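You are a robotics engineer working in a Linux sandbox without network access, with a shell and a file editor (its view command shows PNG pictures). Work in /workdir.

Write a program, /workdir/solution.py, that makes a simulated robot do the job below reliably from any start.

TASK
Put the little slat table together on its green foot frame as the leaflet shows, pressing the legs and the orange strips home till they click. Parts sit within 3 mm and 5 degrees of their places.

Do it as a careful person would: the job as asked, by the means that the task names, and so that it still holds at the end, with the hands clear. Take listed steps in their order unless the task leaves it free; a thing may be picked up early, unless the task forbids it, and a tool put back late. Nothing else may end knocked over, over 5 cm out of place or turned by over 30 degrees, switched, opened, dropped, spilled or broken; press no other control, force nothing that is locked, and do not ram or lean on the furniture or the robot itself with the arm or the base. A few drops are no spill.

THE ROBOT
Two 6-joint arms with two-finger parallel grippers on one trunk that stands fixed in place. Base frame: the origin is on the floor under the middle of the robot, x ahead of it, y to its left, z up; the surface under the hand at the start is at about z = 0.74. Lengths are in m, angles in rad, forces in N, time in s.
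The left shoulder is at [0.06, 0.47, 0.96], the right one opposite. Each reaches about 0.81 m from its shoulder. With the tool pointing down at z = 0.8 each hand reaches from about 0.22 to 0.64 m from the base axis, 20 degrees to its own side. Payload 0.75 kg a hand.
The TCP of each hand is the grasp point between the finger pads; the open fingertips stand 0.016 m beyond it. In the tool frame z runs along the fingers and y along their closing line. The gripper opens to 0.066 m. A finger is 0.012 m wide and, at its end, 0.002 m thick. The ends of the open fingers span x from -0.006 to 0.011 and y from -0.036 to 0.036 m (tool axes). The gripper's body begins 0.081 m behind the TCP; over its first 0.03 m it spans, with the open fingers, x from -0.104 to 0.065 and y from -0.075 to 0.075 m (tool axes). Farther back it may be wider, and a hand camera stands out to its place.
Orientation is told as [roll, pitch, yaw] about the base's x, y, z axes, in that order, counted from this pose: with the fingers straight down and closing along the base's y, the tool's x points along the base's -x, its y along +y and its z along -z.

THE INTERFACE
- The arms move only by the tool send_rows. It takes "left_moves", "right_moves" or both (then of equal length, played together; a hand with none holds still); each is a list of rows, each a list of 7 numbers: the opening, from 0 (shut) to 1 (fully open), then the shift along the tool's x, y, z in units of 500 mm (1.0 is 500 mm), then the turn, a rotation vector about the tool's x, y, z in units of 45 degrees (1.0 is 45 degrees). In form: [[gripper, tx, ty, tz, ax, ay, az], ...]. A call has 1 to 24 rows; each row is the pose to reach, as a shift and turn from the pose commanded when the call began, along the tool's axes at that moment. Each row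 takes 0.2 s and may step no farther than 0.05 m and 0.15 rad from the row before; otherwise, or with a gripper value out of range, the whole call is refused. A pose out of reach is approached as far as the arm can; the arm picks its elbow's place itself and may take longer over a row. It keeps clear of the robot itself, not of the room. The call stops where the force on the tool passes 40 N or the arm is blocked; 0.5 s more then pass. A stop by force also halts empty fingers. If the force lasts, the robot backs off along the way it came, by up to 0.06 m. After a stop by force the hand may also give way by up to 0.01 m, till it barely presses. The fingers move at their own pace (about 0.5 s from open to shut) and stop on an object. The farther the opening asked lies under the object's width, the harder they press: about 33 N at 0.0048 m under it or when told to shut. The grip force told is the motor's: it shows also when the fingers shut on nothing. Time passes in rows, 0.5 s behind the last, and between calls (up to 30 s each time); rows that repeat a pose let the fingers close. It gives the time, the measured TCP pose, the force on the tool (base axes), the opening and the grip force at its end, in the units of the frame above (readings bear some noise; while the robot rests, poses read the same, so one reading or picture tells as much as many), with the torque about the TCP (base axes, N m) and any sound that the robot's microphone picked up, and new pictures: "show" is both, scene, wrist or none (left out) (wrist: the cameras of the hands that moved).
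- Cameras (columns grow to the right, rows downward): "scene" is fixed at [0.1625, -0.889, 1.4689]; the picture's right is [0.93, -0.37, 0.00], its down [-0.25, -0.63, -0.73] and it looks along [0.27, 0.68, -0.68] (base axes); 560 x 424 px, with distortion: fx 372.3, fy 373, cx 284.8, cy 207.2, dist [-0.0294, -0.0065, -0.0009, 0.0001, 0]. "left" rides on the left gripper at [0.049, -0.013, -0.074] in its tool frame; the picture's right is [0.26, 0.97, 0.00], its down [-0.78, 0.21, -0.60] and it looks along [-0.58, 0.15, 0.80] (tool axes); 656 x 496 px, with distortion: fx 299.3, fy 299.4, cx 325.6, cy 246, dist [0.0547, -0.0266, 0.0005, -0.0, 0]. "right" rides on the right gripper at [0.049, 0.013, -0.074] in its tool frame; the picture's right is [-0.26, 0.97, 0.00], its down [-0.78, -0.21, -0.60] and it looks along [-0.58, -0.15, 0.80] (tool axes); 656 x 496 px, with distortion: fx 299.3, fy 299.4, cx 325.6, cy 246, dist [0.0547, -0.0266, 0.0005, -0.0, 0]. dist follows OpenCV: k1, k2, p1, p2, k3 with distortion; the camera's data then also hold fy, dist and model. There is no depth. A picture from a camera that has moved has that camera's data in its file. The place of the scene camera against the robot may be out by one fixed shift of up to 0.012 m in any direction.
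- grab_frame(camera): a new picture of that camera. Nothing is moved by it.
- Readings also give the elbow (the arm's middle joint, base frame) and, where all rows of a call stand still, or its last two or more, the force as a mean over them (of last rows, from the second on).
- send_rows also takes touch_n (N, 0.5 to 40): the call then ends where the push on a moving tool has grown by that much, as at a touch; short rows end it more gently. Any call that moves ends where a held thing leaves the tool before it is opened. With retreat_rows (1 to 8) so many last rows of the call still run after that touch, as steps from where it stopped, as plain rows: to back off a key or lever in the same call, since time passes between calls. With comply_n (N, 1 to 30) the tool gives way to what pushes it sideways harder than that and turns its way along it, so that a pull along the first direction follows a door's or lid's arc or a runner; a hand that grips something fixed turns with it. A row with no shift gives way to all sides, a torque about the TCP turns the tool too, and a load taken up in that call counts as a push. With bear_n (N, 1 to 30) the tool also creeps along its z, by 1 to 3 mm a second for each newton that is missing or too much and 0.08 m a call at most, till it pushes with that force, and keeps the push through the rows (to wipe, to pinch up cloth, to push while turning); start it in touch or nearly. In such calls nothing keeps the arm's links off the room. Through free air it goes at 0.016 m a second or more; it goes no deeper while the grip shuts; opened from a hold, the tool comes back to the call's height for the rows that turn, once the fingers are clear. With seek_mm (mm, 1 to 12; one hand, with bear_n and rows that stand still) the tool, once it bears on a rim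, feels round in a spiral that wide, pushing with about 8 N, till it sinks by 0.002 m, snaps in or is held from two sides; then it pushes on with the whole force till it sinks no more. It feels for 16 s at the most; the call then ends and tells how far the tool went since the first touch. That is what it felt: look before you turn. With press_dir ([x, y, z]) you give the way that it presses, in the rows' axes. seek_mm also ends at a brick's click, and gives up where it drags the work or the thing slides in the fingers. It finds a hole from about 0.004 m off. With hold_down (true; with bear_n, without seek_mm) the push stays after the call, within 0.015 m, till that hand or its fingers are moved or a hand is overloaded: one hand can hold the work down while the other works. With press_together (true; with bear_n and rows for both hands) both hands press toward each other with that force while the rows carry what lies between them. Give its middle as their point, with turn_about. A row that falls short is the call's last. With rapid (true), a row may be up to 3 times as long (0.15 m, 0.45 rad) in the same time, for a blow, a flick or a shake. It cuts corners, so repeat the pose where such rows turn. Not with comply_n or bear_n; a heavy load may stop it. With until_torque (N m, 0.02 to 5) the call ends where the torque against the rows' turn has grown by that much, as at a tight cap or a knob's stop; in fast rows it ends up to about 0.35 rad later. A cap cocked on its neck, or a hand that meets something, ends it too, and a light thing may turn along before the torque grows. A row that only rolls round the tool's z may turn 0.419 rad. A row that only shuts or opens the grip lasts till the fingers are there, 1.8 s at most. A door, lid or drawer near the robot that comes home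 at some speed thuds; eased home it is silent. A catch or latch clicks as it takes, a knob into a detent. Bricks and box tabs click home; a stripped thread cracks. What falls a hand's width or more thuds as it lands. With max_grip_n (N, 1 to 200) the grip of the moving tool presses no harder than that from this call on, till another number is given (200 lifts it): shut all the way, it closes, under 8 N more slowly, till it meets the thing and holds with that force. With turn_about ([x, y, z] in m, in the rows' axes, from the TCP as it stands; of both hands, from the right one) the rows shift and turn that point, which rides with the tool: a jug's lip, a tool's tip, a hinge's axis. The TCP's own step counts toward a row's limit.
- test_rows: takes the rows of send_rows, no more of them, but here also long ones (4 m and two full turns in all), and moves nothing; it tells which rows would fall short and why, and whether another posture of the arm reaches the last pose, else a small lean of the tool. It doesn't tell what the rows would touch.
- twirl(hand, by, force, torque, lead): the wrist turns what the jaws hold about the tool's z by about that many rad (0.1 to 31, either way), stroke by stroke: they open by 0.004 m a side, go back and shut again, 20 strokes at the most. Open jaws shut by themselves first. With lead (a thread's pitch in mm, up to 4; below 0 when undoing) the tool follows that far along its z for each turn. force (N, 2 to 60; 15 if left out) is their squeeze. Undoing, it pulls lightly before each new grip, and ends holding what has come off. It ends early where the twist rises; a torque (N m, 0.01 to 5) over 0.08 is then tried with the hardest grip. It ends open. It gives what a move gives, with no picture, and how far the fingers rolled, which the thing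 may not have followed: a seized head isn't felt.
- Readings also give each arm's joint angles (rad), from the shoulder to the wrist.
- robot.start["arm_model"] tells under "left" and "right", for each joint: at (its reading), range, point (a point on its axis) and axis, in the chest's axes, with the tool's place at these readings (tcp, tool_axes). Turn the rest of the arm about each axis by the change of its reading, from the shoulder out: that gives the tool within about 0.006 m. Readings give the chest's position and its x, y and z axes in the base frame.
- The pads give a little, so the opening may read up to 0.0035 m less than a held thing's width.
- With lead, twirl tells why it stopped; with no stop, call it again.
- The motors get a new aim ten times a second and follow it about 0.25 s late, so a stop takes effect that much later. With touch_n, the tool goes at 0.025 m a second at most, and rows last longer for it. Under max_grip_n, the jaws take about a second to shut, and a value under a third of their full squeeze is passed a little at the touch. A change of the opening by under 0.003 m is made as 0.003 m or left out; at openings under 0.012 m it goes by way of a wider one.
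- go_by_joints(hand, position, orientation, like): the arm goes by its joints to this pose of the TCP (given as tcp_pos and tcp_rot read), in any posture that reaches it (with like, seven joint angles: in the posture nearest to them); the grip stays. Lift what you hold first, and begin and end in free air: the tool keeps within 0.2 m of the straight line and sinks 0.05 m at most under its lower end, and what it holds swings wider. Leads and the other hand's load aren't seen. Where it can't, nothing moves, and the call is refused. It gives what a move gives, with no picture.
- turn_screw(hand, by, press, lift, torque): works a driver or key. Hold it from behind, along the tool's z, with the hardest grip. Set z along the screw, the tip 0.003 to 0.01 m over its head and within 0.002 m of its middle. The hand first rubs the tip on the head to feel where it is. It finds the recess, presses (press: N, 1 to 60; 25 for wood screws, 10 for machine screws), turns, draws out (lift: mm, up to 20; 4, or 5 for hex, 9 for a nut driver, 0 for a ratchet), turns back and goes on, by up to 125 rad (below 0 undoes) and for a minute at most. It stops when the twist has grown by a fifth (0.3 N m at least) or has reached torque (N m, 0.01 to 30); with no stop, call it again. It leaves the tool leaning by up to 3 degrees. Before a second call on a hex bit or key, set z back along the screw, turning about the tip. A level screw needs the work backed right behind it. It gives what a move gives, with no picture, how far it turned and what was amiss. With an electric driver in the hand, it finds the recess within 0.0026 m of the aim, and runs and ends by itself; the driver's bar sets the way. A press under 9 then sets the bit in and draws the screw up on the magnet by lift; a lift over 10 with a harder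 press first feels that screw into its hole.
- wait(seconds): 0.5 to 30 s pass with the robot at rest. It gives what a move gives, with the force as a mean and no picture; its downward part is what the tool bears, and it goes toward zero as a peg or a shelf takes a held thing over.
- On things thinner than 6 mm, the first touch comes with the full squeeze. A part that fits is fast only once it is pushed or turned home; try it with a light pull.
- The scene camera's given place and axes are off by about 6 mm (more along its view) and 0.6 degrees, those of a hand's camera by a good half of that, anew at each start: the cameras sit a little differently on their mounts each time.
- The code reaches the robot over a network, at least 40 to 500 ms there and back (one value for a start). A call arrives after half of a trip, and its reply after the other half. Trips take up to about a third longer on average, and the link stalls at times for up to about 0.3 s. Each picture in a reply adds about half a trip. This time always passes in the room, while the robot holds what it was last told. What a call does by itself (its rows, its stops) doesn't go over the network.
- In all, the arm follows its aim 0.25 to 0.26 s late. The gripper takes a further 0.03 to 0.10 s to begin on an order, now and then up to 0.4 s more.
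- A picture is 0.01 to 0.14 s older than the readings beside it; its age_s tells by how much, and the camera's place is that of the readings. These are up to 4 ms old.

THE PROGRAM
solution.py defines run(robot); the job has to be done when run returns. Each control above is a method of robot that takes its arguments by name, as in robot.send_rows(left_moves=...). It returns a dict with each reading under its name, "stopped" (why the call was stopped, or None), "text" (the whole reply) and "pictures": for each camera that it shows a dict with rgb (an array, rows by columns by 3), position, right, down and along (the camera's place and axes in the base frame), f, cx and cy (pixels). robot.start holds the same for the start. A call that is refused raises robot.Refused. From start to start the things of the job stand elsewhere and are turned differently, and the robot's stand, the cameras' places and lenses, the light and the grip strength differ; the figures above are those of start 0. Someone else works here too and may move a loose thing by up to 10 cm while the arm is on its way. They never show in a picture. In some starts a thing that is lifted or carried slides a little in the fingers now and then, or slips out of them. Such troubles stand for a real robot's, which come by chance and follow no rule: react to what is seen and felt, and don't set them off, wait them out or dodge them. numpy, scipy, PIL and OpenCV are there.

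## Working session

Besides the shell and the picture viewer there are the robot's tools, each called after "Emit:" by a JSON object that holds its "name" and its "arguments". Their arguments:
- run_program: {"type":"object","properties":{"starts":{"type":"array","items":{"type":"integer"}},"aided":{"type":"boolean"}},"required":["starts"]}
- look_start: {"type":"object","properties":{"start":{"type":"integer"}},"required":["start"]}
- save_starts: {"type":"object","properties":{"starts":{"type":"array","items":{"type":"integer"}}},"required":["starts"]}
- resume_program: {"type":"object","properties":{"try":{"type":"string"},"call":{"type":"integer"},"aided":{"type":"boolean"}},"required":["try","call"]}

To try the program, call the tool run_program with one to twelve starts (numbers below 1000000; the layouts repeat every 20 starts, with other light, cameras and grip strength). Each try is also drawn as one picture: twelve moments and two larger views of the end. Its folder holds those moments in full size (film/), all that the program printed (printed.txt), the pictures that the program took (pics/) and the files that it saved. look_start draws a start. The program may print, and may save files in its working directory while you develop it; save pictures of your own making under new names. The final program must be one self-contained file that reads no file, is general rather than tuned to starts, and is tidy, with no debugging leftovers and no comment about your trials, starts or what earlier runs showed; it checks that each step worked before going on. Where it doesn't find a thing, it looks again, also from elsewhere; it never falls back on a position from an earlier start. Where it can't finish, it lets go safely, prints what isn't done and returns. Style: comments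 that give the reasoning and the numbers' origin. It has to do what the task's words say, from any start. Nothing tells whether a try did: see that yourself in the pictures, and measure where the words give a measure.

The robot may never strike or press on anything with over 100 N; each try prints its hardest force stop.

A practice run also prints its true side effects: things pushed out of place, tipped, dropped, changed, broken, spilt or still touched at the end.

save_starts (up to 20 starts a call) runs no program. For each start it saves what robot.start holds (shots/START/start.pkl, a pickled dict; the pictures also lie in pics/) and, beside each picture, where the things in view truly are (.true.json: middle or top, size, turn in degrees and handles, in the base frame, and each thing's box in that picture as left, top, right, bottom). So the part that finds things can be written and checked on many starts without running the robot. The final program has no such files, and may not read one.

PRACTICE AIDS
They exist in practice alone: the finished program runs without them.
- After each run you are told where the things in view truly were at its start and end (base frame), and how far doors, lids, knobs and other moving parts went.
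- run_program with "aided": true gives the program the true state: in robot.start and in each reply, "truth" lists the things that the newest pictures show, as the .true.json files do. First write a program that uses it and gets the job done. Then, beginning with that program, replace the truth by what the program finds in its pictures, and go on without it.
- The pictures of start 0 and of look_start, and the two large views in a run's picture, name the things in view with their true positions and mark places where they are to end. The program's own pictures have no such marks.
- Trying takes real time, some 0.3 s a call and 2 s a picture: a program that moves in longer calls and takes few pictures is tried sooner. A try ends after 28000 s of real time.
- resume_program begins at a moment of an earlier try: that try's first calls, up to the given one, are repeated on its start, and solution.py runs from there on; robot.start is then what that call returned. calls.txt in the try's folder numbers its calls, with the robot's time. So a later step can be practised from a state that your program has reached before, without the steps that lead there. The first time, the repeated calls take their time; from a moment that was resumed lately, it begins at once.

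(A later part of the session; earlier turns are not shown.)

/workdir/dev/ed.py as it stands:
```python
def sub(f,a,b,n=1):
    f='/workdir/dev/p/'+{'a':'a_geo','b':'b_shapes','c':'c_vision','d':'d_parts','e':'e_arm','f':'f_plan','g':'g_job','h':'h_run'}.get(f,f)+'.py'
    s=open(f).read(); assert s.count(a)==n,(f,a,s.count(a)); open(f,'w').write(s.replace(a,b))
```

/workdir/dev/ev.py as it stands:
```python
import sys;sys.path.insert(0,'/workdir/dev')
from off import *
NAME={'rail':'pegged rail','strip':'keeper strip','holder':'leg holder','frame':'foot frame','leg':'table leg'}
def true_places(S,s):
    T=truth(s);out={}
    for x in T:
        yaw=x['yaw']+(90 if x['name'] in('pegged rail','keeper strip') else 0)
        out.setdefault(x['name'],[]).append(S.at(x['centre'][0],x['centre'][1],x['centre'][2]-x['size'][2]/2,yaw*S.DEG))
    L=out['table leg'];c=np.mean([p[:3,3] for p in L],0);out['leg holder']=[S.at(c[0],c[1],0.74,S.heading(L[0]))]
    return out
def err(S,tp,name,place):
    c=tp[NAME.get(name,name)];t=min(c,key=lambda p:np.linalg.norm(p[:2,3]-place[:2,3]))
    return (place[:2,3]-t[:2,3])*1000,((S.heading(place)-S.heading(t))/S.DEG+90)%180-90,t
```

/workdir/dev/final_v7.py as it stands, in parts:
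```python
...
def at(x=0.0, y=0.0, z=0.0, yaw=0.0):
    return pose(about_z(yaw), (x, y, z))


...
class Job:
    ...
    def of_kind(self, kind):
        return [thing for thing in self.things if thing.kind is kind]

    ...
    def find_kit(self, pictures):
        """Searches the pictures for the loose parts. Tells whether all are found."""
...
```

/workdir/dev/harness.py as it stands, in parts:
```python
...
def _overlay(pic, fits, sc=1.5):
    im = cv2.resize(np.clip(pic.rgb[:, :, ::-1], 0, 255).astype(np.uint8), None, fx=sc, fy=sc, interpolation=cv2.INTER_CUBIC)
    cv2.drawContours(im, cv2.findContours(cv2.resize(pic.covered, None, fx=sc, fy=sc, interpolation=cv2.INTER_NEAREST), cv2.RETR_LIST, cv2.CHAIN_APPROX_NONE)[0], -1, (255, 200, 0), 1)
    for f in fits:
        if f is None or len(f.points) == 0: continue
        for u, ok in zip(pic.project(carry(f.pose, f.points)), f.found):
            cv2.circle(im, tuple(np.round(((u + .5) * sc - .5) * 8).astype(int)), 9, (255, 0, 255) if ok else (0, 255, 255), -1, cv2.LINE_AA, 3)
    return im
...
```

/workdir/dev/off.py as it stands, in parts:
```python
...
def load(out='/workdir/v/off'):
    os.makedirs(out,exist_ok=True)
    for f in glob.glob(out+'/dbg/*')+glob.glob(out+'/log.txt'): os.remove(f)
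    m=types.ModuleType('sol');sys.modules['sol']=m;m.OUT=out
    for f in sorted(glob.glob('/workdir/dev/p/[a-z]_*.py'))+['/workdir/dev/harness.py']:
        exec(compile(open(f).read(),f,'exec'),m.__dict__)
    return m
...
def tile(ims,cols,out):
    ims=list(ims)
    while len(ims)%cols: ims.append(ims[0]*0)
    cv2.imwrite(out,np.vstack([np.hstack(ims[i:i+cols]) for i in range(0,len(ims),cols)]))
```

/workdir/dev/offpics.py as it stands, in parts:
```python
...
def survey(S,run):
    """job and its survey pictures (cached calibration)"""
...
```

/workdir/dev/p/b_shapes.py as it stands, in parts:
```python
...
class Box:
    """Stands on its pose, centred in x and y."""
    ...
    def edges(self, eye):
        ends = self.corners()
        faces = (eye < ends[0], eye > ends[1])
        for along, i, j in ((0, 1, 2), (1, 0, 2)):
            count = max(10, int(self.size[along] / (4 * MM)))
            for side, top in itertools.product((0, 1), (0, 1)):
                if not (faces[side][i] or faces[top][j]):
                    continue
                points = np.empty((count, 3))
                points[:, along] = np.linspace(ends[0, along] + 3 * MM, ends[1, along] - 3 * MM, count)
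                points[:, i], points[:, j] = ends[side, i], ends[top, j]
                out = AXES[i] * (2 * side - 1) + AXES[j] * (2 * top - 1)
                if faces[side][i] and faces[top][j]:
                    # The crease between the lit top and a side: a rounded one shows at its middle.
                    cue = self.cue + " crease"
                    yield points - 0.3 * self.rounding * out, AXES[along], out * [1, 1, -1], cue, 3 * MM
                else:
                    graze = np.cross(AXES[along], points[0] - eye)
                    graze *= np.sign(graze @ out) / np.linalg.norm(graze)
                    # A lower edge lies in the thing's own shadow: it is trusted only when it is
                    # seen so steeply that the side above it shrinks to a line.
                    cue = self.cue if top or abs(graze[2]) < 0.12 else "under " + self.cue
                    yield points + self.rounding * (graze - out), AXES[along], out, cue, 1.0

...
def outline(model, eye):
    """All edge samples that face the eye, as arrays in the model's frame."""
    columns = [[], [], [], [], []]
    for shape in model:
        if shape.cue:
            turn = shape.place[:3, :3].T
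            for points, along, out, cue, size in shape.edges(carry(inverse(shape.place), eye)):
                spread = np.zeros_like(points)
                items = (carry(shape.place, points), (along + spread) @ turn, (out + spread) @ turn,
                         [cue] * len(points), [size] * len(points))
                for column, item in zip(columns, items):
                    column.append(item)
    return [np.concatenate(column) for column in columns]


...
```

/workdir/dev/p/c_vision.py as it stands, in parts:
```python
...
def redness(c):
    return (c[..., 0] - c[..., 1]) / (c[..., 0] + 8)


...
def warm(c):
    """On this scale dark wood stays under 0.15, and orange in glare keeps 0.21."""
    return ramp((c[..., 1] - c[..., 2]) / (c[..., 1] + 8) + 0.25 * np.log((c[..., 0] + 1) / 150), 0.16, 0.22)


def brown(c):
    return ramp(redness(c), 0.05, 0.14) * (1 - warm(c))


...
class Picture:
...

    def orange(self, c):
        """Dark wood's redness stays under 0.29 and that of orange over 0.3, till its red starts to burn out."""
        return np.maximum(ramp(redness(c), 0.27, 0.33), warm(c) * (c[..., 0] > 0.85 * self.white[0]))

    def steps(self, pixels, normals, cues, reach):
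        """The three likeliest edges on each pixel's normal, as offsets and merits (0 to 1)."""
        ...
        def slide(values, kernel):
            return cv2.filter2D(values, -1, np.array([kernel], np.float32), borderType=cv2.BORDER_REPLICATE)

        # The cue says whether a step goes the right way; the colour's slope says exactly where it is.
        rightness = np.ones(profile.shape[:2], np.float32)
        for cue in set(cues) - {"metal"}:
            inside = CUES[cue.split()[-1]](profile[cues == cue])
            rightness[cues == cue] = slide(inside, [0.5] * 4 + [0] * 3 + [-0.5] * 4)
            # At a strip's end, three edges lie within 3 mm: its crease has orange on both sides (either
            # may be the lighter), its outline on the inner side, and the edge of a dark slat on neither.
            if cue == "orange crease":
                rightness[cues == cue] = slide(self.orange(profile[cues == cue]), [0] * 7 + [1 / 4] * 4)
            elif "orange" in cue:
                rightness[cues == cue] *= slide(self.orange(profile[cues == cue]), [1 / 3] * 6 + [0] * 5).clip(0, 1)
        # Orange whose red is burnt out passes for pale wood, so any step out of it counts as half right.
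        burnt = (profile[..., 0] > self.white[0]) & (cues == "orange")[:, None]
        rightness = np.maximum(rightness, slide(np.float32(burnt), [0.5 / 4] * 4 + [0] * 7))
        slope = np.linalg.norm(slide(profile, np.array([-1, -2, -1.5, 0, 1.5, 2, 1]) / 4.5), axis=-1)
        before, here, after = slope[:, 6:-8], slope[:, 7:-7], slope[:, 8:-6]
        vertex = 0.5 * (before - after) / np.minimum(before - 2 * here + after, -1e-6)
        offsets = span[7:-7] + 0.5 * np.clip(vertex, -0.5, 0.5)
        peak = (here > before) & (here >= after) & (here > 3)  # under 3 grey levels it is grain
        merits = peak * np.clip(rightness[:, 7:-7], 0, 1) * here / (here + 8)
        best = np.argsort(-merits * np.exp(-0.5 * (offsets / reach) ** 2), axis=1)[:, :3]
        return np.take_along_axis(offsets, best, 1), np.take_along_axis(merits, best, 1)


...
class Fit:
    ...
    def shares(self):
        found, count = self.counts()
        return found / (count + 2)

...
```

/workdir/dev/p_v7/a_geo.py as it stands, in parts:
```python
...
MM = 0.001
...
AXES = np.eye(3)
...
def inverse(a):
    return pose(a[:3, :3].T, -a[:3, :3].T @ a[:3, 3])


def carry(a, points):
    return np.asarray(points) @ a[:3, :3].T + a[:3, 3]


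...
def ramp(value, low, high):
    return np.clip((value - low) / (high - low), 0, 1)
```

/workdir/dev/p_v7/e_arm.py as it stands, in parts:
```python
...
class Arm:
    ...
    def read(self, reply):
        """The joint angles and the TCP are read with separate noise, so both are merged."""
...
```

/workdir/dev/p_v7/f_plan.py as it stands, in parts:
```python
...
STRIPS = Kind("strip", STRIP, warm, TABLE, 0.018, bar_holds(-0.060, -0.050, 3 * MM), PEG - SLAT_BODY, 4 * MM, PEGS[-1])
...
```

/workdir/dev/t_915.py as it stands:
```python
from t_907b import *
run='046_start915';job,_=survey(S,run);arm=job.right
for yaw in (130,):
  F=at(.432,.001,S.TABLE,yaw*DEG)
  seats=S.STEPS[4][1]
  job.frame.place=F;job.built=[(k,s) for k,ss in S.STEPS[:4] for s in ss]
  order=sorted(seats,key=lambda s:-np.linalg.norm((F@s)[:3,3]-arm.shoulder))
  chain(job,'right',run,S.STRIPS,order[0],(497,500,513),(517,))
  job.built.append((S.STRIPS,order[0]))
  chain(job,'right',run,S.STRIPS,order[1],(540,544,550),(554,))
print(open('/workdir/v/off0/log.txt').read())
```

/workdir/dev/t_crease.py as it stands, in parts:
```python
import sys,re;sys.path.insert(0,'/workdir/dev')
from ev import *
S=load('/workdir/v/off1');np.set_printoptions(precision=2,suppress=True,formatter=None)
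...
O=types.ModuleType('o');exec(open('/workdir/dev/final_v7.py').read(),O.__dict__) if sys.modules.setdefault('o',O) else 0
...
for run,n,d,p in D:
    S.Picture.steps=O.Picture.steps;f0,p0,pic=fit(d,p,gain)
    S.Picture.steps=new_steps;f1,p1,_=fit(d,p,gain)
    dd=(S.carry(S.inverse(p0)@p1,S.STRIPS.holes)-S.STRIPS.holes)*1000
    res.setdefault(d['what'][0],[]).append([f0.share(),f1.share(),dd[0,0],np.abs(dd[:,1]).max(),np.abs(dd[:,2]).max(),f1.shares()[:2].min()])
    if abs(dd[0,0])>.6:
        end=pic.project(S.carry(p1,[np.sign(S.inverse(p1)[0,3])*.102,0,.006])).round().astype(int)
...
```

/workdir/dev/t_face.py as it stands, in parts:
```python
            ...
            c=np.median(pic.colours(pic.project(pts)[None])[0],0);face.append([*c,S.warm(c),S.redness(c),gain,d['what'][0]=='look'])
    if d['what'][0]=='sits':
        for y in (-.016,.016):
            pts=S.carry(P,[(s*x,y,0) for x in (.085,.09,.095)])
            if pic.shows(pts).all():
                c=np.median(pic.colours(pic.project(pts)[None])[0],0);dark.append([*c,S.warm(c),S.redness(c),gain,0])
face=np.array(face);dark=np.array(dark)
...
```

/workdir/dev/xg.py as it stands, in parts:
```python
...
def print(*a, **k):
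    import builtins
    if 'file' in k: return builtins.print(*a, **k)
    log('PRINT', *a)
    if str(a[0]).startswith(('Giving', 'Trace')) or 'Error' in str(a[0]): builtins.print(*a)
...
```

View /workdir/v/m.png

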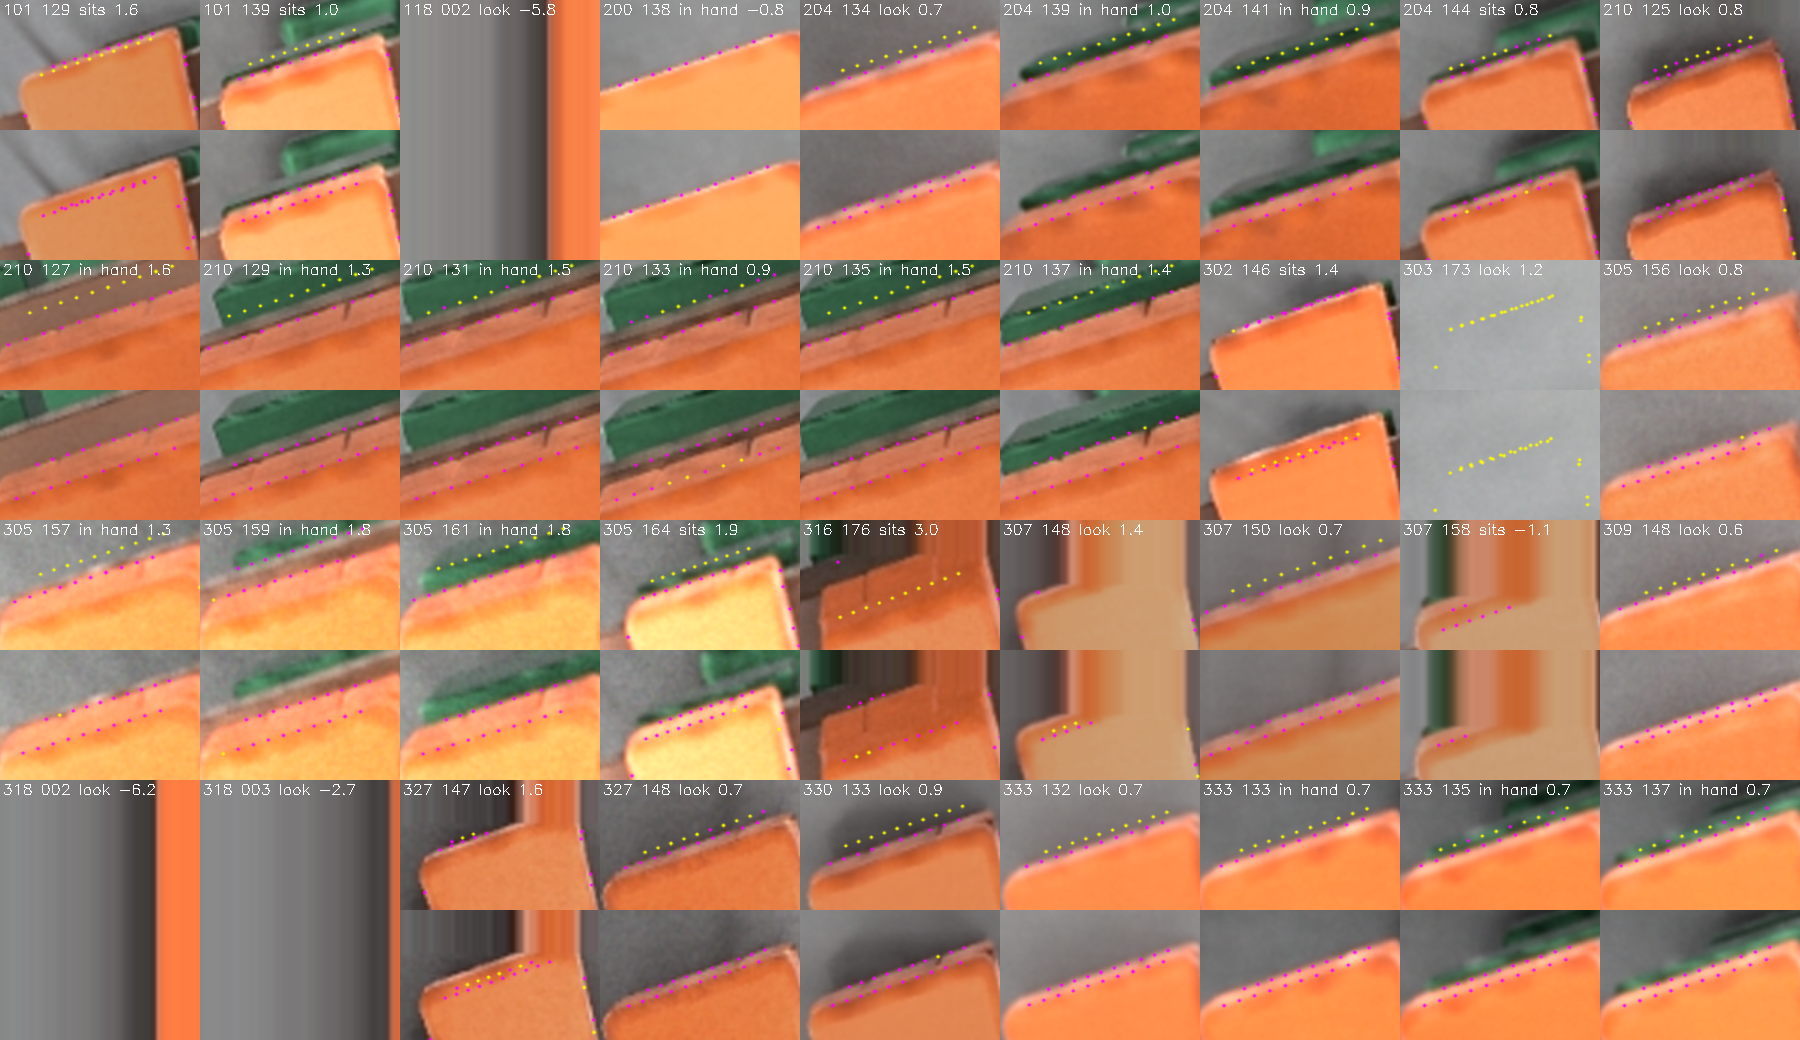

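```bash
cd /workdir/dev; cat > /tmp/e.py <<'E'
import sys;sys.path.insert(0,'/workdir/dev')
from ed import sub
sub('c','''            # At a strip's end, three edges lie within 3 mm: its crease has orange on both sides (either
            # may be the lighter), its outline on the inner side, and the edge of a dark slat on neither.
            if cue == "orange crease":
                rightness[cues == cue] = slide(self.orange(profile[cues == cue]), [0] * 7 + [1 / 4] * 4)
            elif "orange" in cue:
                rightness[cues == cue] *= slide(self.orange(profile[cues == cue]), [1 / 3] * 6 + [0] * 5).clip(0, 1)
        # Orange whose red is burnt out passes for pale wood, so any step out of it counts as half right.
        burnt = (profile[..., 0] > self.white[0]) & (cues == "orange")[:, None]
        rightness = np.maximum(rightness, slide(np.float32(burnt), [0.5 / 4] * 4 + [0] * 7))
''','''        # Orange whose red is burnt out passes for pale wood, so any step out of it counts as half right.
        burnt = (profile[..., 0] > self.white[0]) & (cues == "orange")[:, None]
        rightness = np.maximum(rightness, slide(np.float32(burnt), [0.5 / 4] * 4 + [0] * 7))
        # At a strip's end, three edges lie within 3 mm: its crease has orange on both sides (either
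        # may be the lighter), its outline on the inner side, and the edge of a dark slat on neither.
        sure = orange(profile)
        likely = np.maximum(sure, warm(profile) * (profile[..., 0] > 0.85 * self.white[0]))
        inner, outer = [1 / 3] * 6 + [0] * 5, [0] * 7 + [1 / 4] * 4
        outlines = np.char.endswith(cues, "orange")
        rightness[outlines] *= (np.minimum(slide(likely, inner), 1) * (1 - 0.8 * slide(sure, outer)))[outlines]
        rightness[cues == "orange crease"] = slide(likely, outer)[cues == "orange crease"]
''')
sub('c','''    def orange(self, c):
        """Dark wood's redness stays under 0.29 and that of orange over 0.3, till its red starts to burn out."""
        return np.maximum(ramp(redness(c), 0.27, 0.33), warm(c) * (c[..., 0] > 0.85 * self.white[0]))

''','')
sub('c','''def brown(c):''','''def orange(c):
    """Dark wood stays under 0.29, and orange over 0.3 unless its red is close to burning out."""
    return ramp(redness(c), 0.27, 0.33)


def brown(c):''')
s=open('t_crease.py').read()
s=s.replace("    if abs(dd[0,0])>.6:","""    if d['what'][0]=='sits':
        g=d['args'][0][1];sit.append([(S.carry(S.inverse(g)@q,S.STRIPS.holes)-S.STRIPS.holes).ravel()*1000 for q in (p0,p1)])
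    if abs(dd[0,0])>2.5 or np.abs(dd[:,2]).max()>4:
        print(run,n,d['what'][0],dd.ravel(),f0.shares(),f1.shares());whole.append(np.vstack([S._overlay(pic,[f],1)[:,150:480] for f in (f0,f1)]))
    if abs(dd[0,0])>.6:""").replace("res={};","res={};sit=[];whole=[];")
s+="""sit=np.array(sit)
for k in (0,1): print('x',np.percentile(sit[:,k,0],[0,10,50,90,100]),'zmax',np.percentile(sit[:,k,[2,5]].max(1),[0,10,50,90,100]),'zmin',np.percentile(sit[:,k,[2,5]].min(1),[0,10,50,90,100]))
tile(whole[:6],6,sys.argv[2][:-4]+'w.png')
"""
open('t_crease.py','w').write(s)
E
python /tmp/e.py
python t_crease.py 1 /workdir/v/m.png & python t_crease.py 1.35 /workdir/v/m2.png > /tmp/o2; wait; cat /tmp/o2; python t_915.py | tail -4
```

```text
019_start118 002 look [-5.84 -0.03 -0.4  -5.84 -0.12 -0.56] [0.93 0.75 0.  ] [0.66 0.83 0.  ]
019_start118 004 in hand [ 1.15  0.43 -7.59  0.48 -1.11  7.4 ] [0.69 0.17 0.  ] [0.76 0.   0.  ]
019_start118 137 sits [ 0.18 -0.13 -4.34  0.14  0.08 -0.46] [0.95 0.91 0.  ] [0.82 0.91 0.  ]
019_start200 138 in hand [ -0.81  -0.06   0.01  -1.35  -0.45 -13.53] [0.63 0.83 0.  ] [0.83 0.82 0.  ]
019_start200 155 sits [-0.5  -0.9  -8.83 -0.64  0.1  -2.01] [0.97 0.59 0.  ] [0.72 0.91 0.  ]
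019_start204 135 in hand [  0.48  -0.48   1.6    0.01  -0.4  -10.91] [0.44 0.38 0.  ] [0.83 0.91 0.  ]
019_start204 137 in hand [ 0.54 -0.47  1.66  0.22 -0.51 -8.71] [0.56 0.41 0.  ] [0.8  0.62 0.  ]
020_start305 157 in hand [ 1.26 -0.03 -0.04  1.18 -1.47 -4.87] [0.71 0.38 0.  ] [0.87 0.89 0.  ]
020_start305 159 in hand [ 0.7  -0.09 -0.46  0.58  1.72  5.74] [0.79 0.89 0.  ] [0.84 0.72 0.  ]
020_start305 164 sits [ 1.87 -0.14 -4.64  1.84  0.04 -1.28] [0.99 0.62 0.  ] [0.67 0.91 0.  ]
020_start316 176 sits [ 3.03 -0.12 -3.98  3.01  0.03 -1.67] [0.95 0.48 0.  ] [0.82 0.85 0.  ]
022_start318 002 look [-6.18 -0.09 -0.6  -6.18 -0.08 -0.75] [0.97 0.83 0.  ] [0.75 0.83 0.  ]
022_start318 003 look [-2.71 -0.05 -0.64 -2.71 -0.12 -0.95] [0.97 0.67 0.  ] [0.66 0.83 0.  ]
022_start319 153 sits [ 0.21 -0.13 -4.34  0.17  0.13 -0.52] [0.96 0.86 0.  ] [0.75 0.91 0.  ]
022_start321 150 sits [ 0.55 -0.11 -4.51  0.51  0.1  -0.82] [0.98 0.94 0.  ] [0.75 0.59 0.  ]
look     176 share [0.   0.75 0.92] [0.   0.67 0.8 ] dx [-6.18 -0.1  -0.01  0.01  0.06  0.63  1.39] dy [0.07 0.25 0.59] dz [0.35 0.98 2.04] min [0.   0.62]
in hand  204 share [0.41 0.62 0.85] [0.33 0.63 0.81] dx [-0.81 -0.12 -0.02  0.    0.05  0.85  1.8 ] dy [0.06 0.27 2.  ] dz [ 0.28  1.21 13.53] min [0.   0.57]
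sits     53 share [0.7  0.75 0.93] [0.44 0.68 0.84] dx [-1.12 -0.39 -0.    0.01  0.23  1.12  3.03] dy [0.03 0.13 0.9 ] dz [0.5  3.97 8.83] min [0.27 0.61]
38
x [-1.29 -0.79 -0.12  0.7   0.89] zmax [0.44 1.28 3.22 5.41 7.24] zmin [-0.66  0.19  1.18  1.65  2.48]
x [-1.04 -0.47  0.11  0.72  2.13] zmax [-0.64  0.75  2.02  3.63  5.14] zmin [-4.42 -0.16  0.84  1.56  2.46]
019_start118 002 look [-5.63 -0.05 -0.39 -5.63 -0.11 -0.52] [0.88 0.75 0.  ] [0.69 0.83 0.  ]
019_start118 004 in hand [ 0.89  1.13 -4.63  0.59 -1.54  5.19] [0.51 0.25 0.  ] [0.61 0.33 0.  ]
019_start200 155 sits [-0.19 -1.07 -9.68 -0.46 -0.04 -0.26] [0.96 0.91 0.  ] [0.71 0.91 0.  ]
019_start204 132 sits [-0.16 -0.05 -4.73 -0.22 -0.1  -0.18] [0.89 0.86 0.  ] [0.89 0.91 0.  ]
020_start303 161 in hand [-0.35 -0.04 -0.12 -0.46 -1.39 -6.09] [0.89 0.83 0.  ] [0.8  0.79 0.  ]
020_start305 153 sits [ 0.05 -0.12 -5.26 -0.02  0.01 -0.42] [0.91 0.91 0.  ] [0.73 0.91 0.  ]
020_start305 157 in hand [ 0.64  0.04  1.82  0.3   0.58 -8.87] [0.55 0.52 0.  ] [0.66 0.85 0.  ]
020_start305 159 in hand [ 0.7  -0.1  -0.6   0.59  1.47  5.31] [0.66 0.93 0.  ] [0.77 0.65 0.  ]
020_start305 164 sits [ 1.83 -0.11 -4.27  1.8  -0.12 -1.29] [0.93 0.62 0.  ] [0.8  0.94 0.  ]
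020_start311 158 sits [-0.01  0.07  5.64 -0.09 -0.06  0.44] [0.84 0.91 0.  ] [0.86 0.78 0.  ]
020_start316 165 sits [-0.04 -0.06 -5.09 -0.11 -0.1  -0.2 ] [0.94 0.91 0.  ] [0.85 0.91 0.  ]
020_start316 176 sits [ 2.59 -0.11 -4.16  2.57 -0.12 -1.55] [0.91 0.33 0.  ] [0.84 0.69 0.  ]
022_start309 145 sits [ 0.15 -0.11 -4.29  0.1   0.   -0.32] [0.92 0.82 0.  ] [0.75 0.82 0.  ]
022_start318 002 look [-5.86 -0.11 -0.7  -5.86 -0.11 -0.84] [0.97 0.75 0.  ] [0.7  0.83 0.  ]
022_start319 153 sits [ 0.21 -0.08 -4.53  0.17  0.04 -0.6 ] [0.94 0.86 0.  ] [0.84 0.86 0.  ]
022_start320 159 sits [-1.1  -0.09 -4.84 -1.18 -0.03  0.35] [0.93 0.82 0.  ] [0.83 0.91 0.  ]
022_start320 170 sits [ 0.12 -0.12 -4.66  0.06  0.01 -0.37] [0.98 0.86 0.  ] [0.78 0.91 0.  ]
022_start321 150 sits [ 0.65 -0.09 -4.7   0.6  -0.03 -0.53] [0.96 0.88 0.  ] [0.83 0.66 0.  ]
022_start321 161 sits [ 0.63 -0.04 -4.15  0.59 -0.12 -0.36] [0.91 0.59 0.  ] [0.87 0.93 0.  ]
look     176 share [0.   0.71 0.89] [0.   0.65 0.79] dx [-5.86 -0.16 -0.02  0.    0.05  0.71  1.63] dy [0.1 0.3 1. ] dz [0.37 1.15 1.98] min [0.   0.58]
in hand  204 share [0.36 0.55 0.79] [0.42 0.59 0.79] dx [-0.92 -0.26 -0.01  0.    0.06  0.87  1.91] dy [0.1  0.61 1.98] dz [0.37 1.64 8.87] min [0.  0.5]
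sits     53 share [0.62 0.74 0.9 ] [0.7  0.75 0.87] dx [-1.1  -0.17 -0.01  0.    0.15  0.85  2.59] dy [0.05 0.12 1.07] dz [0.42 4.73 9.68] min [0.59 0.68]
48
x [-1.32 -0.66 -0.07  0.53  0.82] zmax [0.18 1.65 3.76 5.77 7.43] zmin [-1.35 -0.19  0.7   1.58  2.7 ]
x [-1.08 -0.56 -0.04  0.68  2.17] zmax [-1.24  0.36  2.56  4.44  6.16] zmin [-4.93 -0.61  0.42  1.22  2.55]
#1 table 303 [73.  66.5 79.4  0. ] [-0.  -0.1  0.1 -3.1 -3.1  1.8] [015]
#1 sits strip 180 [93.3 92.8 93.8  0. ] [ 2.3  0.5  5.8  2.2 -1.8  0.7] [016]
#1 -- 554 True frame [ 440.5   -0.5  741.4    0.8   -0.7 2272.7] 
```

View /workdir/v/mw.png

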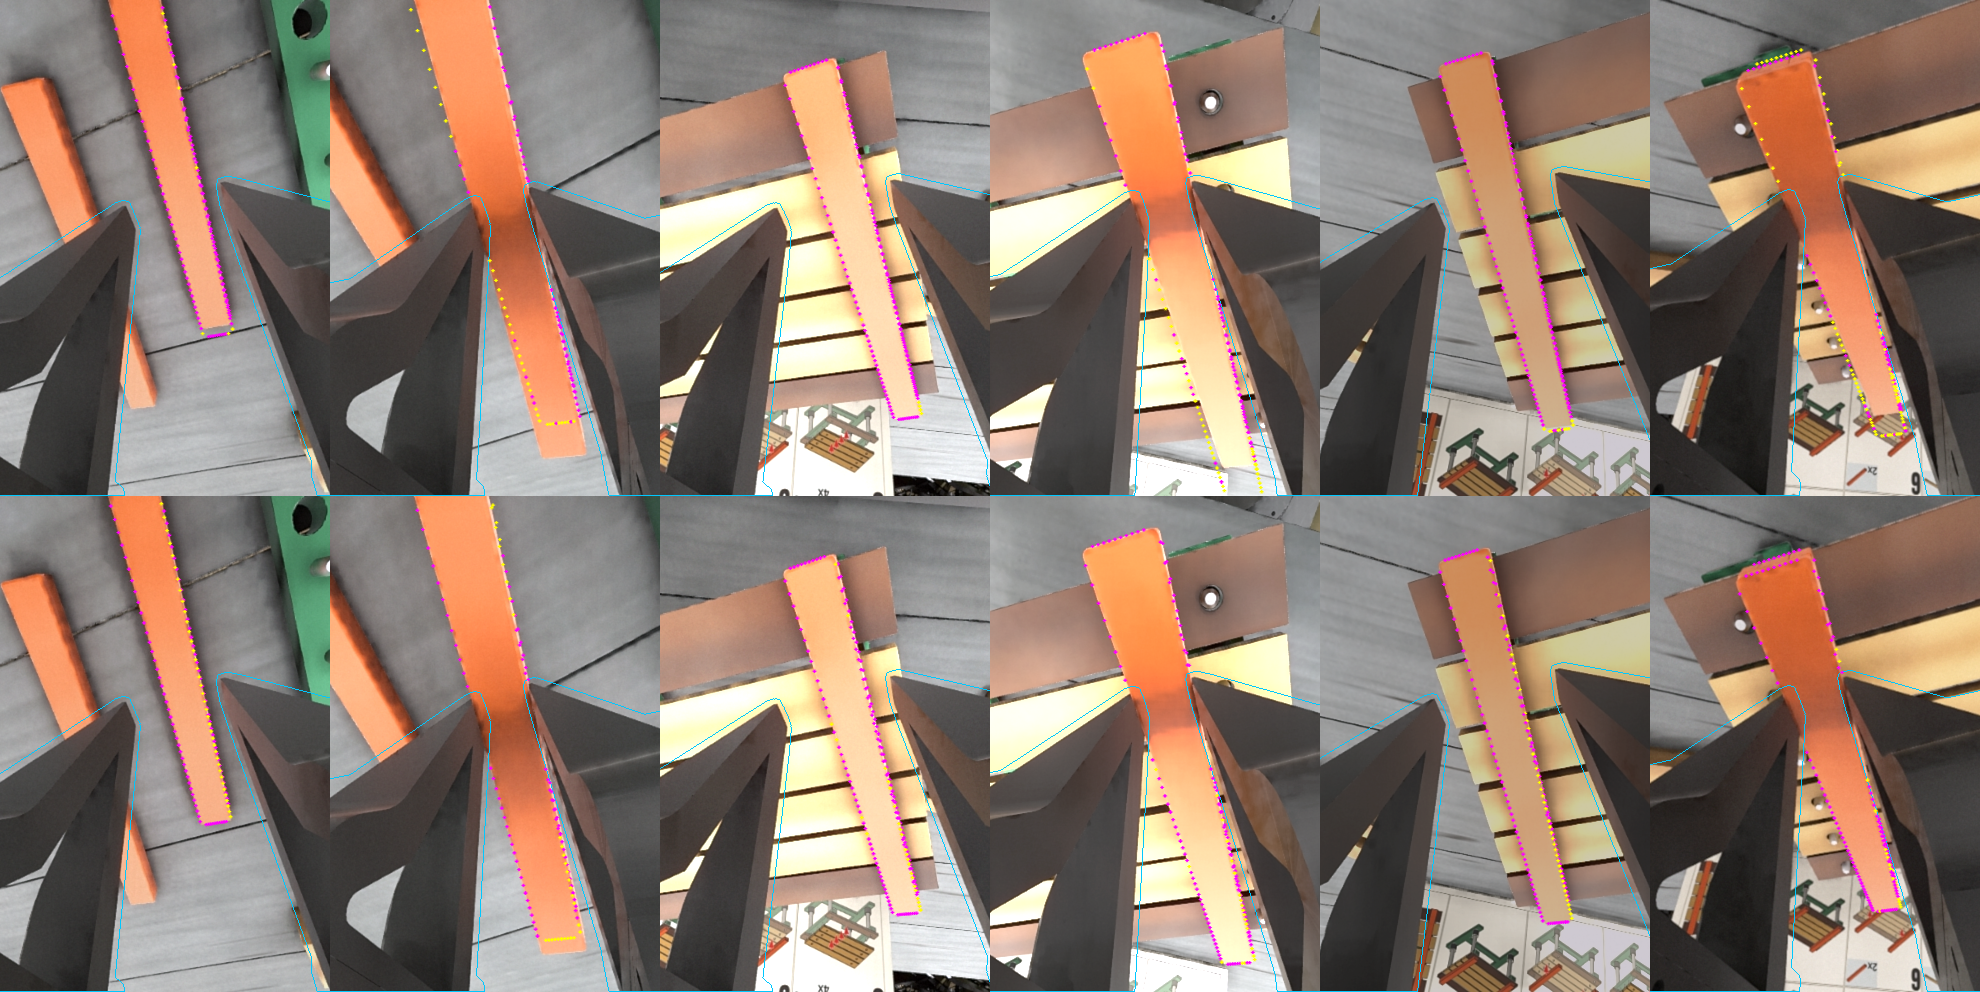

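```bash
cd /workdir/dev; cat > /tmp/e.py <<'E'
import sys;sys.path.insert(0,'/workdir/dev')
from ed import sub
sub('b','''                    cue = self.cue + " crease"
                    yield points - 0.3 * self.rounding * out, AXES[along], out * [1, 1, -1], cue, 3 * MM
''','''                    # A strip's counts only where the side below it looks 3 px (0.01 rad) wide or more.
                    wide = self.size[2] * abs(eye[i] - ends[side, i]) > 0.01 * ((points - eye) ** 2).sum(1)
                    points = points[wide | (self.cue != "orange")] - 0.3 * self.rounding * out
                    yield points, AXES[along], out * [1, 1, -1], self.cue + " crease", 3 * MM
''')
sub('b','''[cue] * len(points), [size] * len(points))''','''np.full(len(points), cue), np.full(len(points), size))''')
s=open('t_crease.py').read()
s=s.replace("S.Picture.steps=O.Picture.steps;","S.Picture.steps=O.Picture.steps;S.Box.edges=O.Box.edges;").replace("S.Picture.steps=new_steps;","S.Picture.steps=new_steps;S.Box.edges=edges0;")
open('t_crease.py','w').write(s)
E
python /tmp/e.py
python t_crease.py 1 /workdir/v/m.png | grep -v start & python t_crease.py 1.35 /workdir/v/m2.png > /tmp/o2; wait; grep -v start /tmp/o2; python t_915.py | tail -4; cat t_kit.py
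```

```text
look     176 share [0.   0.75 0.92] [0.   0.9  0.94] dx [-6.13 -0.09 -0.01  0.01  0.05  0.61  1.19] dy [0.07 0.25 0.58] dz [0.37 0.96 1.99] min [0.   0.82]
in hand  204 share [0.41 0.62 0.85] [0.36 0.75 0.9 ] dx [-0.62 -0.09 -0.02  0.    0.04  0.85  1.8 ] dy [0.05 0.18 1.72] dz [ 0.3   0.98 10.9 ] min [0.   0.64]
sits     53 share [0.7  0.75 0.93] [0.54 0.87 0.94] dx [-1.05 -0.27 -0.    0.05  0.18  1.01  2.94] dy [0.04 0.11 0.15] dz [2.04 3.71 4.37] min [0.25 0.78]
36
x [-1.29 -0.79 -0.12  0.7   0.89] zmax [0.44 1.28 3.22 5.41 7.24] zmin [-0.66  0.19  1.18  1.65  2.48]
x [-1.14 -0.59  0.12  0.7   2.05] zmax [0.01 0.59 1.38 2.79 3.36] zmin [-1.84 -0.63  0.62  1.35  2.33]
look     176 share [0.   0.71 0.89] [0.   0.76 0.94] dx [-5.84 -0.14 -0.02  0.    0.04  0.69  1.51] dy [0.1  0.27 0.57] dz [0.37 1.08 1.93] min [0.   0.58]
in hand  204 share [0.36 0.55 0.79] [0.46 0.62 0.85] dx [-0.92 -0.09 -0.02 -0.    0.04  0.76  1.91] dy [0.1  0.37 1.47] dz [0.35 1.38 8.87] min [0.   0.45]
sits     53 share [0.62 0.74 0.9 ] [0.77 0.83 0.92] dx [-1.14 -0.13 -0.02  0.06  0.18  0.86  2.32] dy [0.05 0.12 0.81] dz [1.97 3.87 6.4 ] min [0.65 0.75]
45
x [-1.32 -0.66 -0.07  0.53  0.82] zmax [0.18 1.65 3.76 5.77 7.43] zmin [-1.35 -0.19  0.7   1.58  2.7 ]
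x [-1.2  -0.55 -0.03  0.66  1.9 ] zmax [-1.21  0.24  1.58  3.27  4.17] zmin [-1.68 -0.88  0.29  1.14  2.47]
#1 table 303 [73.  66.5 79.4  0. ] [-0.  -0.1  0.1 -3.1 -3.1  1.8] [015]
#1 sits strip 130 [95.9 98.  93.8  0. ] [ 2.4  0.5  5.1  2.3 -1.8  0.6] [016]
#1 -- 554 True frame [ 440.5   -0.5  741.4    0.8   -0.7 2272.7] 

import sys,time;sys.path.insert(0,'/workdir/dev')
from offpics import *
S=load('/workdir/v/off'+sys.argv[1]);np.set_printoptions(precision=0,suppress=True)
runs=[r for r in RUNS if len(sys.argv)<3 or any(k in r for k in sys.argv[2:])]
for run in runs[int(sys.argv[1])::2]:
    S.log=lambda *a,**k:None
    job,pics=survey(S,run);tp=true_places(S,int(run.split('start')[1]));out=[];t=time.time()
    sight=job.sight;shares=[]
    def sight2(*a):
        r=sight(*a);shares.extend(min(x[2].share(),x[2].found.mean()) for x in r);return r
    job.sight=sight2
    def lg(*a,**k):
        if a[0]=='search':
            e=np.linalg.norm(err(S,tp,a[1],S.at(*a[3]/1000))[0]);out.append(f'{a[1][:2]}{a[2]*100:.0f}/{max(shares+[0])*100:.0f}'+('' if e<25 else '!' if not a[5] else '!!!')+('x' if e<25 and not a[5] else ''));shares.clear()
    S.log=lg;S.calibrate_=S.calibrate;S.calibrate=lambda *a:None
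    ok=job.find_kit(pics);S.calibrate=S.calibrate_
    print(run[:3],run[-3:],'ok' if ok else 'FAIL',' '.join(out),'%.0fs'%(time.time()-t),flush=True)
```

View /workdir/v/m.png

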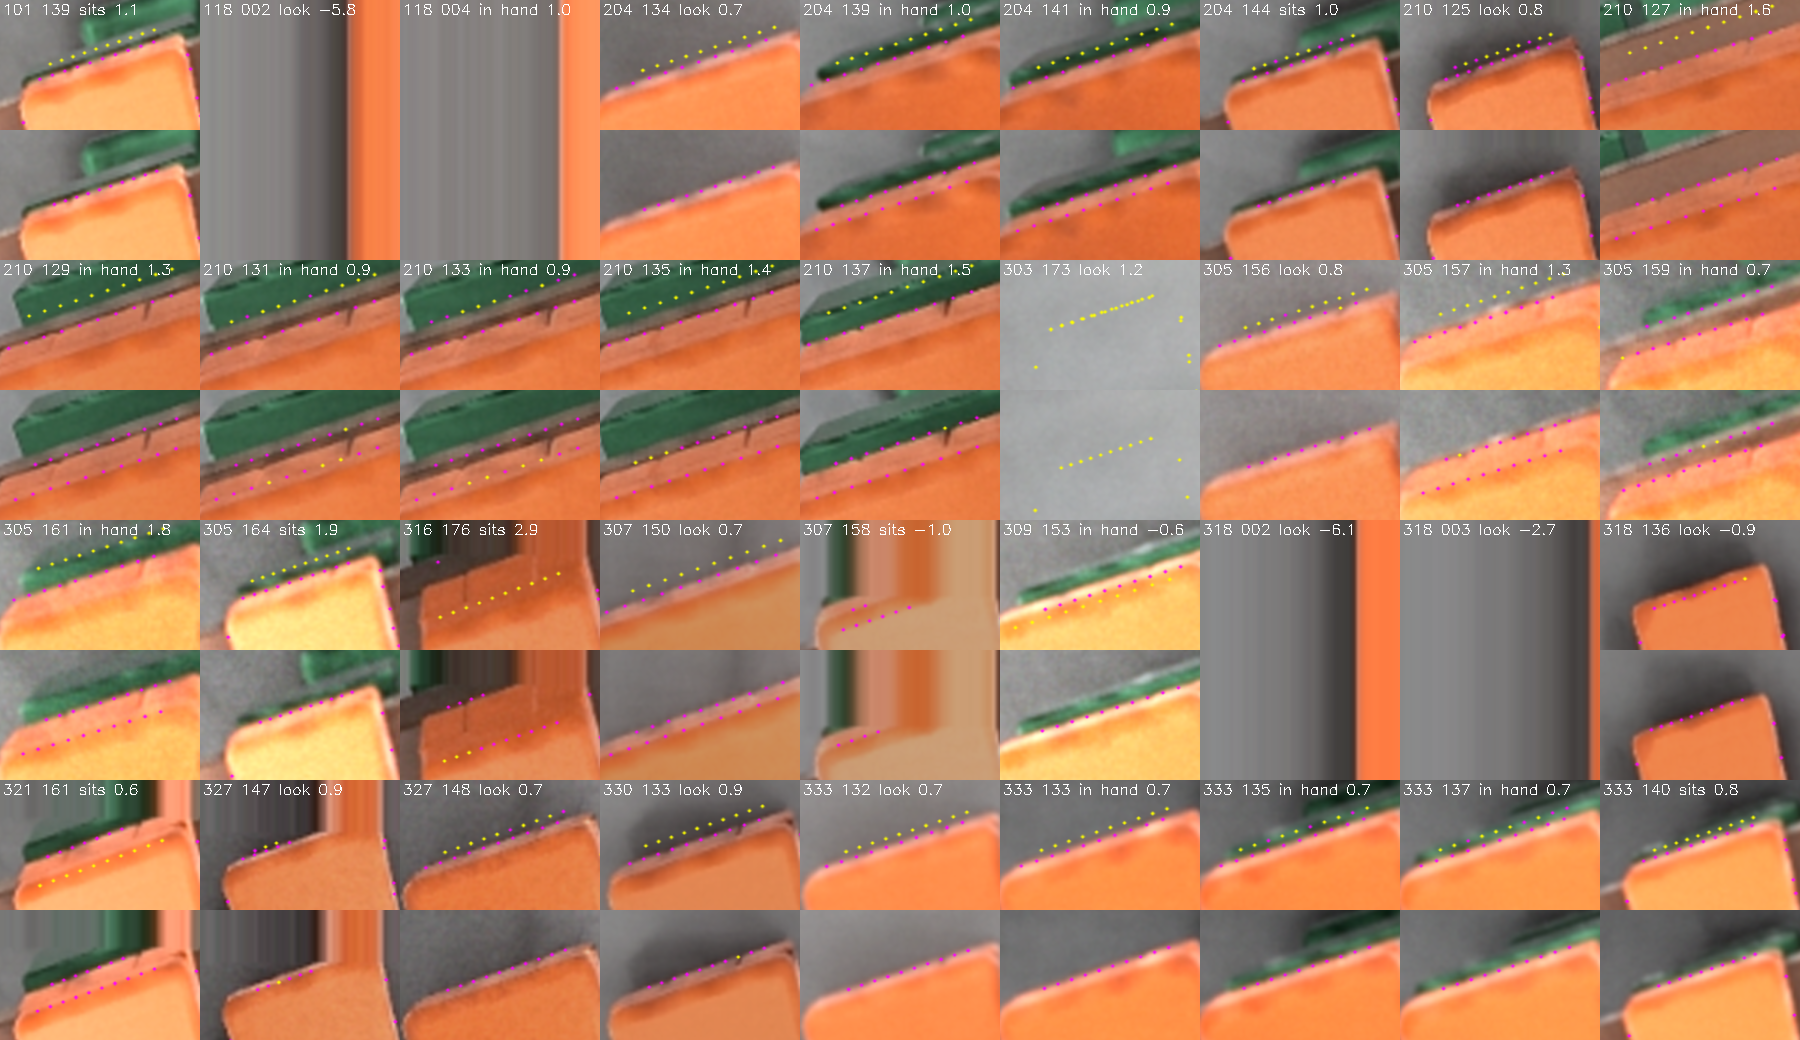

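```bash
cd /workdir/dev; (timeout 560 python t_kit.py 0 > /tmp/k0 2>&1 & timeout 560 python t_kit.py 1 > /tmp/k1 2>&1; wait); cat /tmp/k0 /tmp/k1 | sort | awk '{s=""; for(i=4;i<=NF;i++) if($i ~ /^st|!|x/) s=s" "$i; print $1,$2,$3,s}' | paste - - - | column -t -s$'\t' | cut -c1-200
```

```text
bash: column: command not found
```

```bash
cat /tmp/k0 /tmp/k1 | sort | awk '{s=""; for(i=4;i<=NF;i++) if($i ~ /^st|!|x/) s=s" "$i; print $2,$3,s}' | paste - - - - | cut -c1-200
```

```text
302 ok  st98/91 st84/93	303 ok  st100/91 st96/95	305 ok  st100/98 st100/95	306 ok  st100/94 st97/94
307 ok  st92/95 st90/94	308 ok  st97/94 st95/92	309 ok  st100/95 st94/93	311 ok  st99/92 st85/95
312 ok  st99/95 st95/94	314 ok  st95/92 st89/94	315 ok  st98/95 st85/98	316 ok  st100/94 st91/92
307 ok  st93/93 st90/95	308 ok  st98/94 st91/91	309 ok  st100/95 st93/95	317 ok  st100/94 st95/94
318 ok  st99/75 st76/92	319 ok  st100/94 st95/94	320 ok  st94/94 st94/91	321 ok  st100/95 st99/92
324 ok  st100/98 st97/94	327 ok  st98/92 st91/96	330 ok  st97/95 st95/95	333 ok  st99/94 st85/95
402 ok  st99/88 st84/93	403 ok  st99/91 st96/92	405 ok  st100/98 st99/95	406 ok  st98/94 st98/92
408 ok  st98/90 st98/94	409 ok  st99/94 st94/92	411 ok  st99/93 st91/95	412 ok  st100/91 st92/94
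414 ok  st96/92 st93/94	415 ok  st98/95 st85/98	416 ok  st99/92 st95/92	418 ok  st100/77 st70/91!!!
500 ok  st96/91 st94/94	501 ok  st100/95 st99/93	504 ok  st96/91 st90/98	507 ok  st100/89 st89/94
510 ok  st97/95 st95/95	512 ok  st99/90 st90/94	513 ok  st99/94 st96/95	515 ok  st99/95 st86/94
516 ok  st99/95 st97/92	517 ok  st100/95 st95/95	519 ok  st100/94 st89/93	522 ok  st98/91 st85/93
```

```bash
cd /workdir/dev; cat > /tmp/t.py <<'E'
import sys,time;sys.path.insert(0,'/workdir/dev')
from offpics import *
import types
S=load('/workdir/v/off0');np.set_printoptions(precision=0,suppress=True);S.REC.append(('grab_frame',0,0))
O=types.ModuleType('o');sys.modules['o']=O;exec(open('/workdir/dev/final_v7.py').read(),O.__dict__)
for old in (0,1):
  if old: S.Picture.steps=O.Picture.steps;S.Box.edges=O.Box.edges
  for run in ('023_start418','022_start318','046_start918'):
    job,pics=survey(S,run);tp=true_places(S,18)
    def lg(*a,**k):
        if a[0]=='search' and a[1]=='strip': print(old,run,a[1:],err(S,tp,a[1],S.at(*a[3]/1000))[0])
    S.log=lg;job.find_kit(pics)
    print('   final',[err(S,tp,'strip',t.place)[0] for t in job.of_kind(S.STRIPS)])
E
python /tmp/t.py
```

```text
0 023_start418 ('strip', 1.0, array([ 325., -555.]), 170, 2) [11.  5.]
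0 023_start418 ('strip', 0.7, array([ 286., -492.]), 174, 3) [25.  3.]
   final [array([11.,  6.]), array([9., 5.])]
0 022_start318 ('strip', 0.99, array([ 325., -555.]), 170, 2) [11.  5.]
0 022_start318 ('strip', 0.76, array([ 271., -492.]), 174, 3) [10.  3.]
   final [array([11.,  5.]), array([10.,  5.])]
0 046_start918 ('strip', 0.99, array([ 325., -555.]), 170, 1) [11.  5.]
0 046_start918 ('strip', 0.79, array([ 277., -492.]), 174, 3) [16.  3.]
   final [array([11.,  4.]), array([10.,  4.])]
1 023_start418 ('strip', 1.0, array([ 325., -555.]), 170, 2) [11.  5.]
1 023_start418 ('strip', 0.7, array([ 286., -492.]), 174, 3) [25.  3.]
   final [array([11.,  6.]), array([21.,  4.])]
1 022_start318 ('strip', 0.99, array([ 325., -555.]), 170, 2) [11.  5.]
1 022_start318 ('strip', 0.76, array([ 271., -492.]), 174, 3) [10.  3.]
   final [array([11.,  5.]), array([10.,  5.])]
1 046_start918 ('strip', 0.99, array([ 325., -555.]), 170, 2) [11.  5.]
1 046_start918 ('strip', 0.79, array([ 277., -492.]), 174, 3) [16.  3.]
   final [array([11.,  5.]), array([10.,  5.])]
```

```bash
cd /workdir/dev; cat t_907c.py; cat ../runs/046_start907/printed.txt; ls ../runs/046_start907/pics | grep left.png | tail -45 | tr '\n' ' '; cat ../runs/046_start907/pics/508_left.json | head -c 900; ls ../runs/046_start907
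```

```text
from t_907b import *
def groups(job,run,side,F):
    out=[];cur=[]
    for f in sorted(glob.glob(f'/workdir/runs/{run}/pics/*_{side}.png'))[9:]:
        p=np.array(json.load(open(f[:-4]+'.json'))['position']);n=int(os.path.basename(f)[:3])
        if p[2]>0.92 and p[2]<1.02 and np.linalg.norm(p[:2]-F[:2,3])<0.22: cur.append(n)
        elif cur: out.append(cur);cur=[]
    return out+[cur]*bool(cur)
if __name__=='__main__':
    run='046_start907';job,pics=survey(S,run);job.sightings=[];arm=job.left
    F=at(.38,-.106,S.TABLE,-60*DEG)
    G=groups(job,run,'left',F);print(G)
    job.frame.place=F;job.built=[(k,s) for k,ss in S.STEPS[:2] for s in ss]
    todo=[(k,s) for k,ss in S.STEPS[2:4] for s in sorted(ss,key=lambda s:-np.linalg.norm((F@s)[:3,3]-arm.shoulder))]
    G=[g for g in G if len(g)>=4][:6];G[-1]=[n for n in G[-1] if n<=520]
    for g,(k,s) in zip(G,todo):
        S.log('=====',k.name,s[1,3]);m=2 if g[-1]==520 else 1
        chain(job,'left',run,k,s,g[:-m],g[-m:]);job.built.append((k,s))
    print(''.join(l for l in open('/workdir/v/off0/log.txt') if 'in hand' not in l and not(l.startswith('#1 --') and 'frame' not in l)))
Fitting a pale slat: it is not right down on its seat.
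Fitting a pale slat: the fingers did not close on the pale slat.
Moving the pale slat: the pale slat is not where it was.
Giving up: the pale slat is nowhere to be seen. Not fitted: 1 x pale slat, 2 x strip.
362_left.png 375_left.png 379_left.png 382_left.png 384_left.png 386_left.png 396_left.png 398_left.png 403_left.png 408_left.png 410_left.png 412_left.png 414_left.png 419_left.png 424_left.png 430_left.png 434_left.png 436_left.png 438_left.png 440_left.png 445_left.png 448_left.png 454_left.png 458_left.png 460_left.png 462_left.png 464_left.png 470_left.png 477_left.png 490_left.png 493_left.png 495_left.png 501_left.png 504_left.png 508_left.png 520_left.png 522_left.png 524_left.png 527_left.png 540_left.png 543_left.png 545_left.png 547_left.png 550_left.png 552_left.png {"position": [0.319, -0.0049, 0.9825], "right": [0.705, 0.7049, 0.078], "down": [0.5078, -0.5785, 0.6383], "along": [0.4951, -0.4105, -0.7658], "f": 299.3, "cx": 325.6, "cy": 246.0, "fy": 299.4, "dist": [0.0547, -0.0266, 0.0005, -0.0, 0], "model": "radial", "age_s": 0.051}calls.txt
film
film.png
pics
printed.txt
solution.py
```

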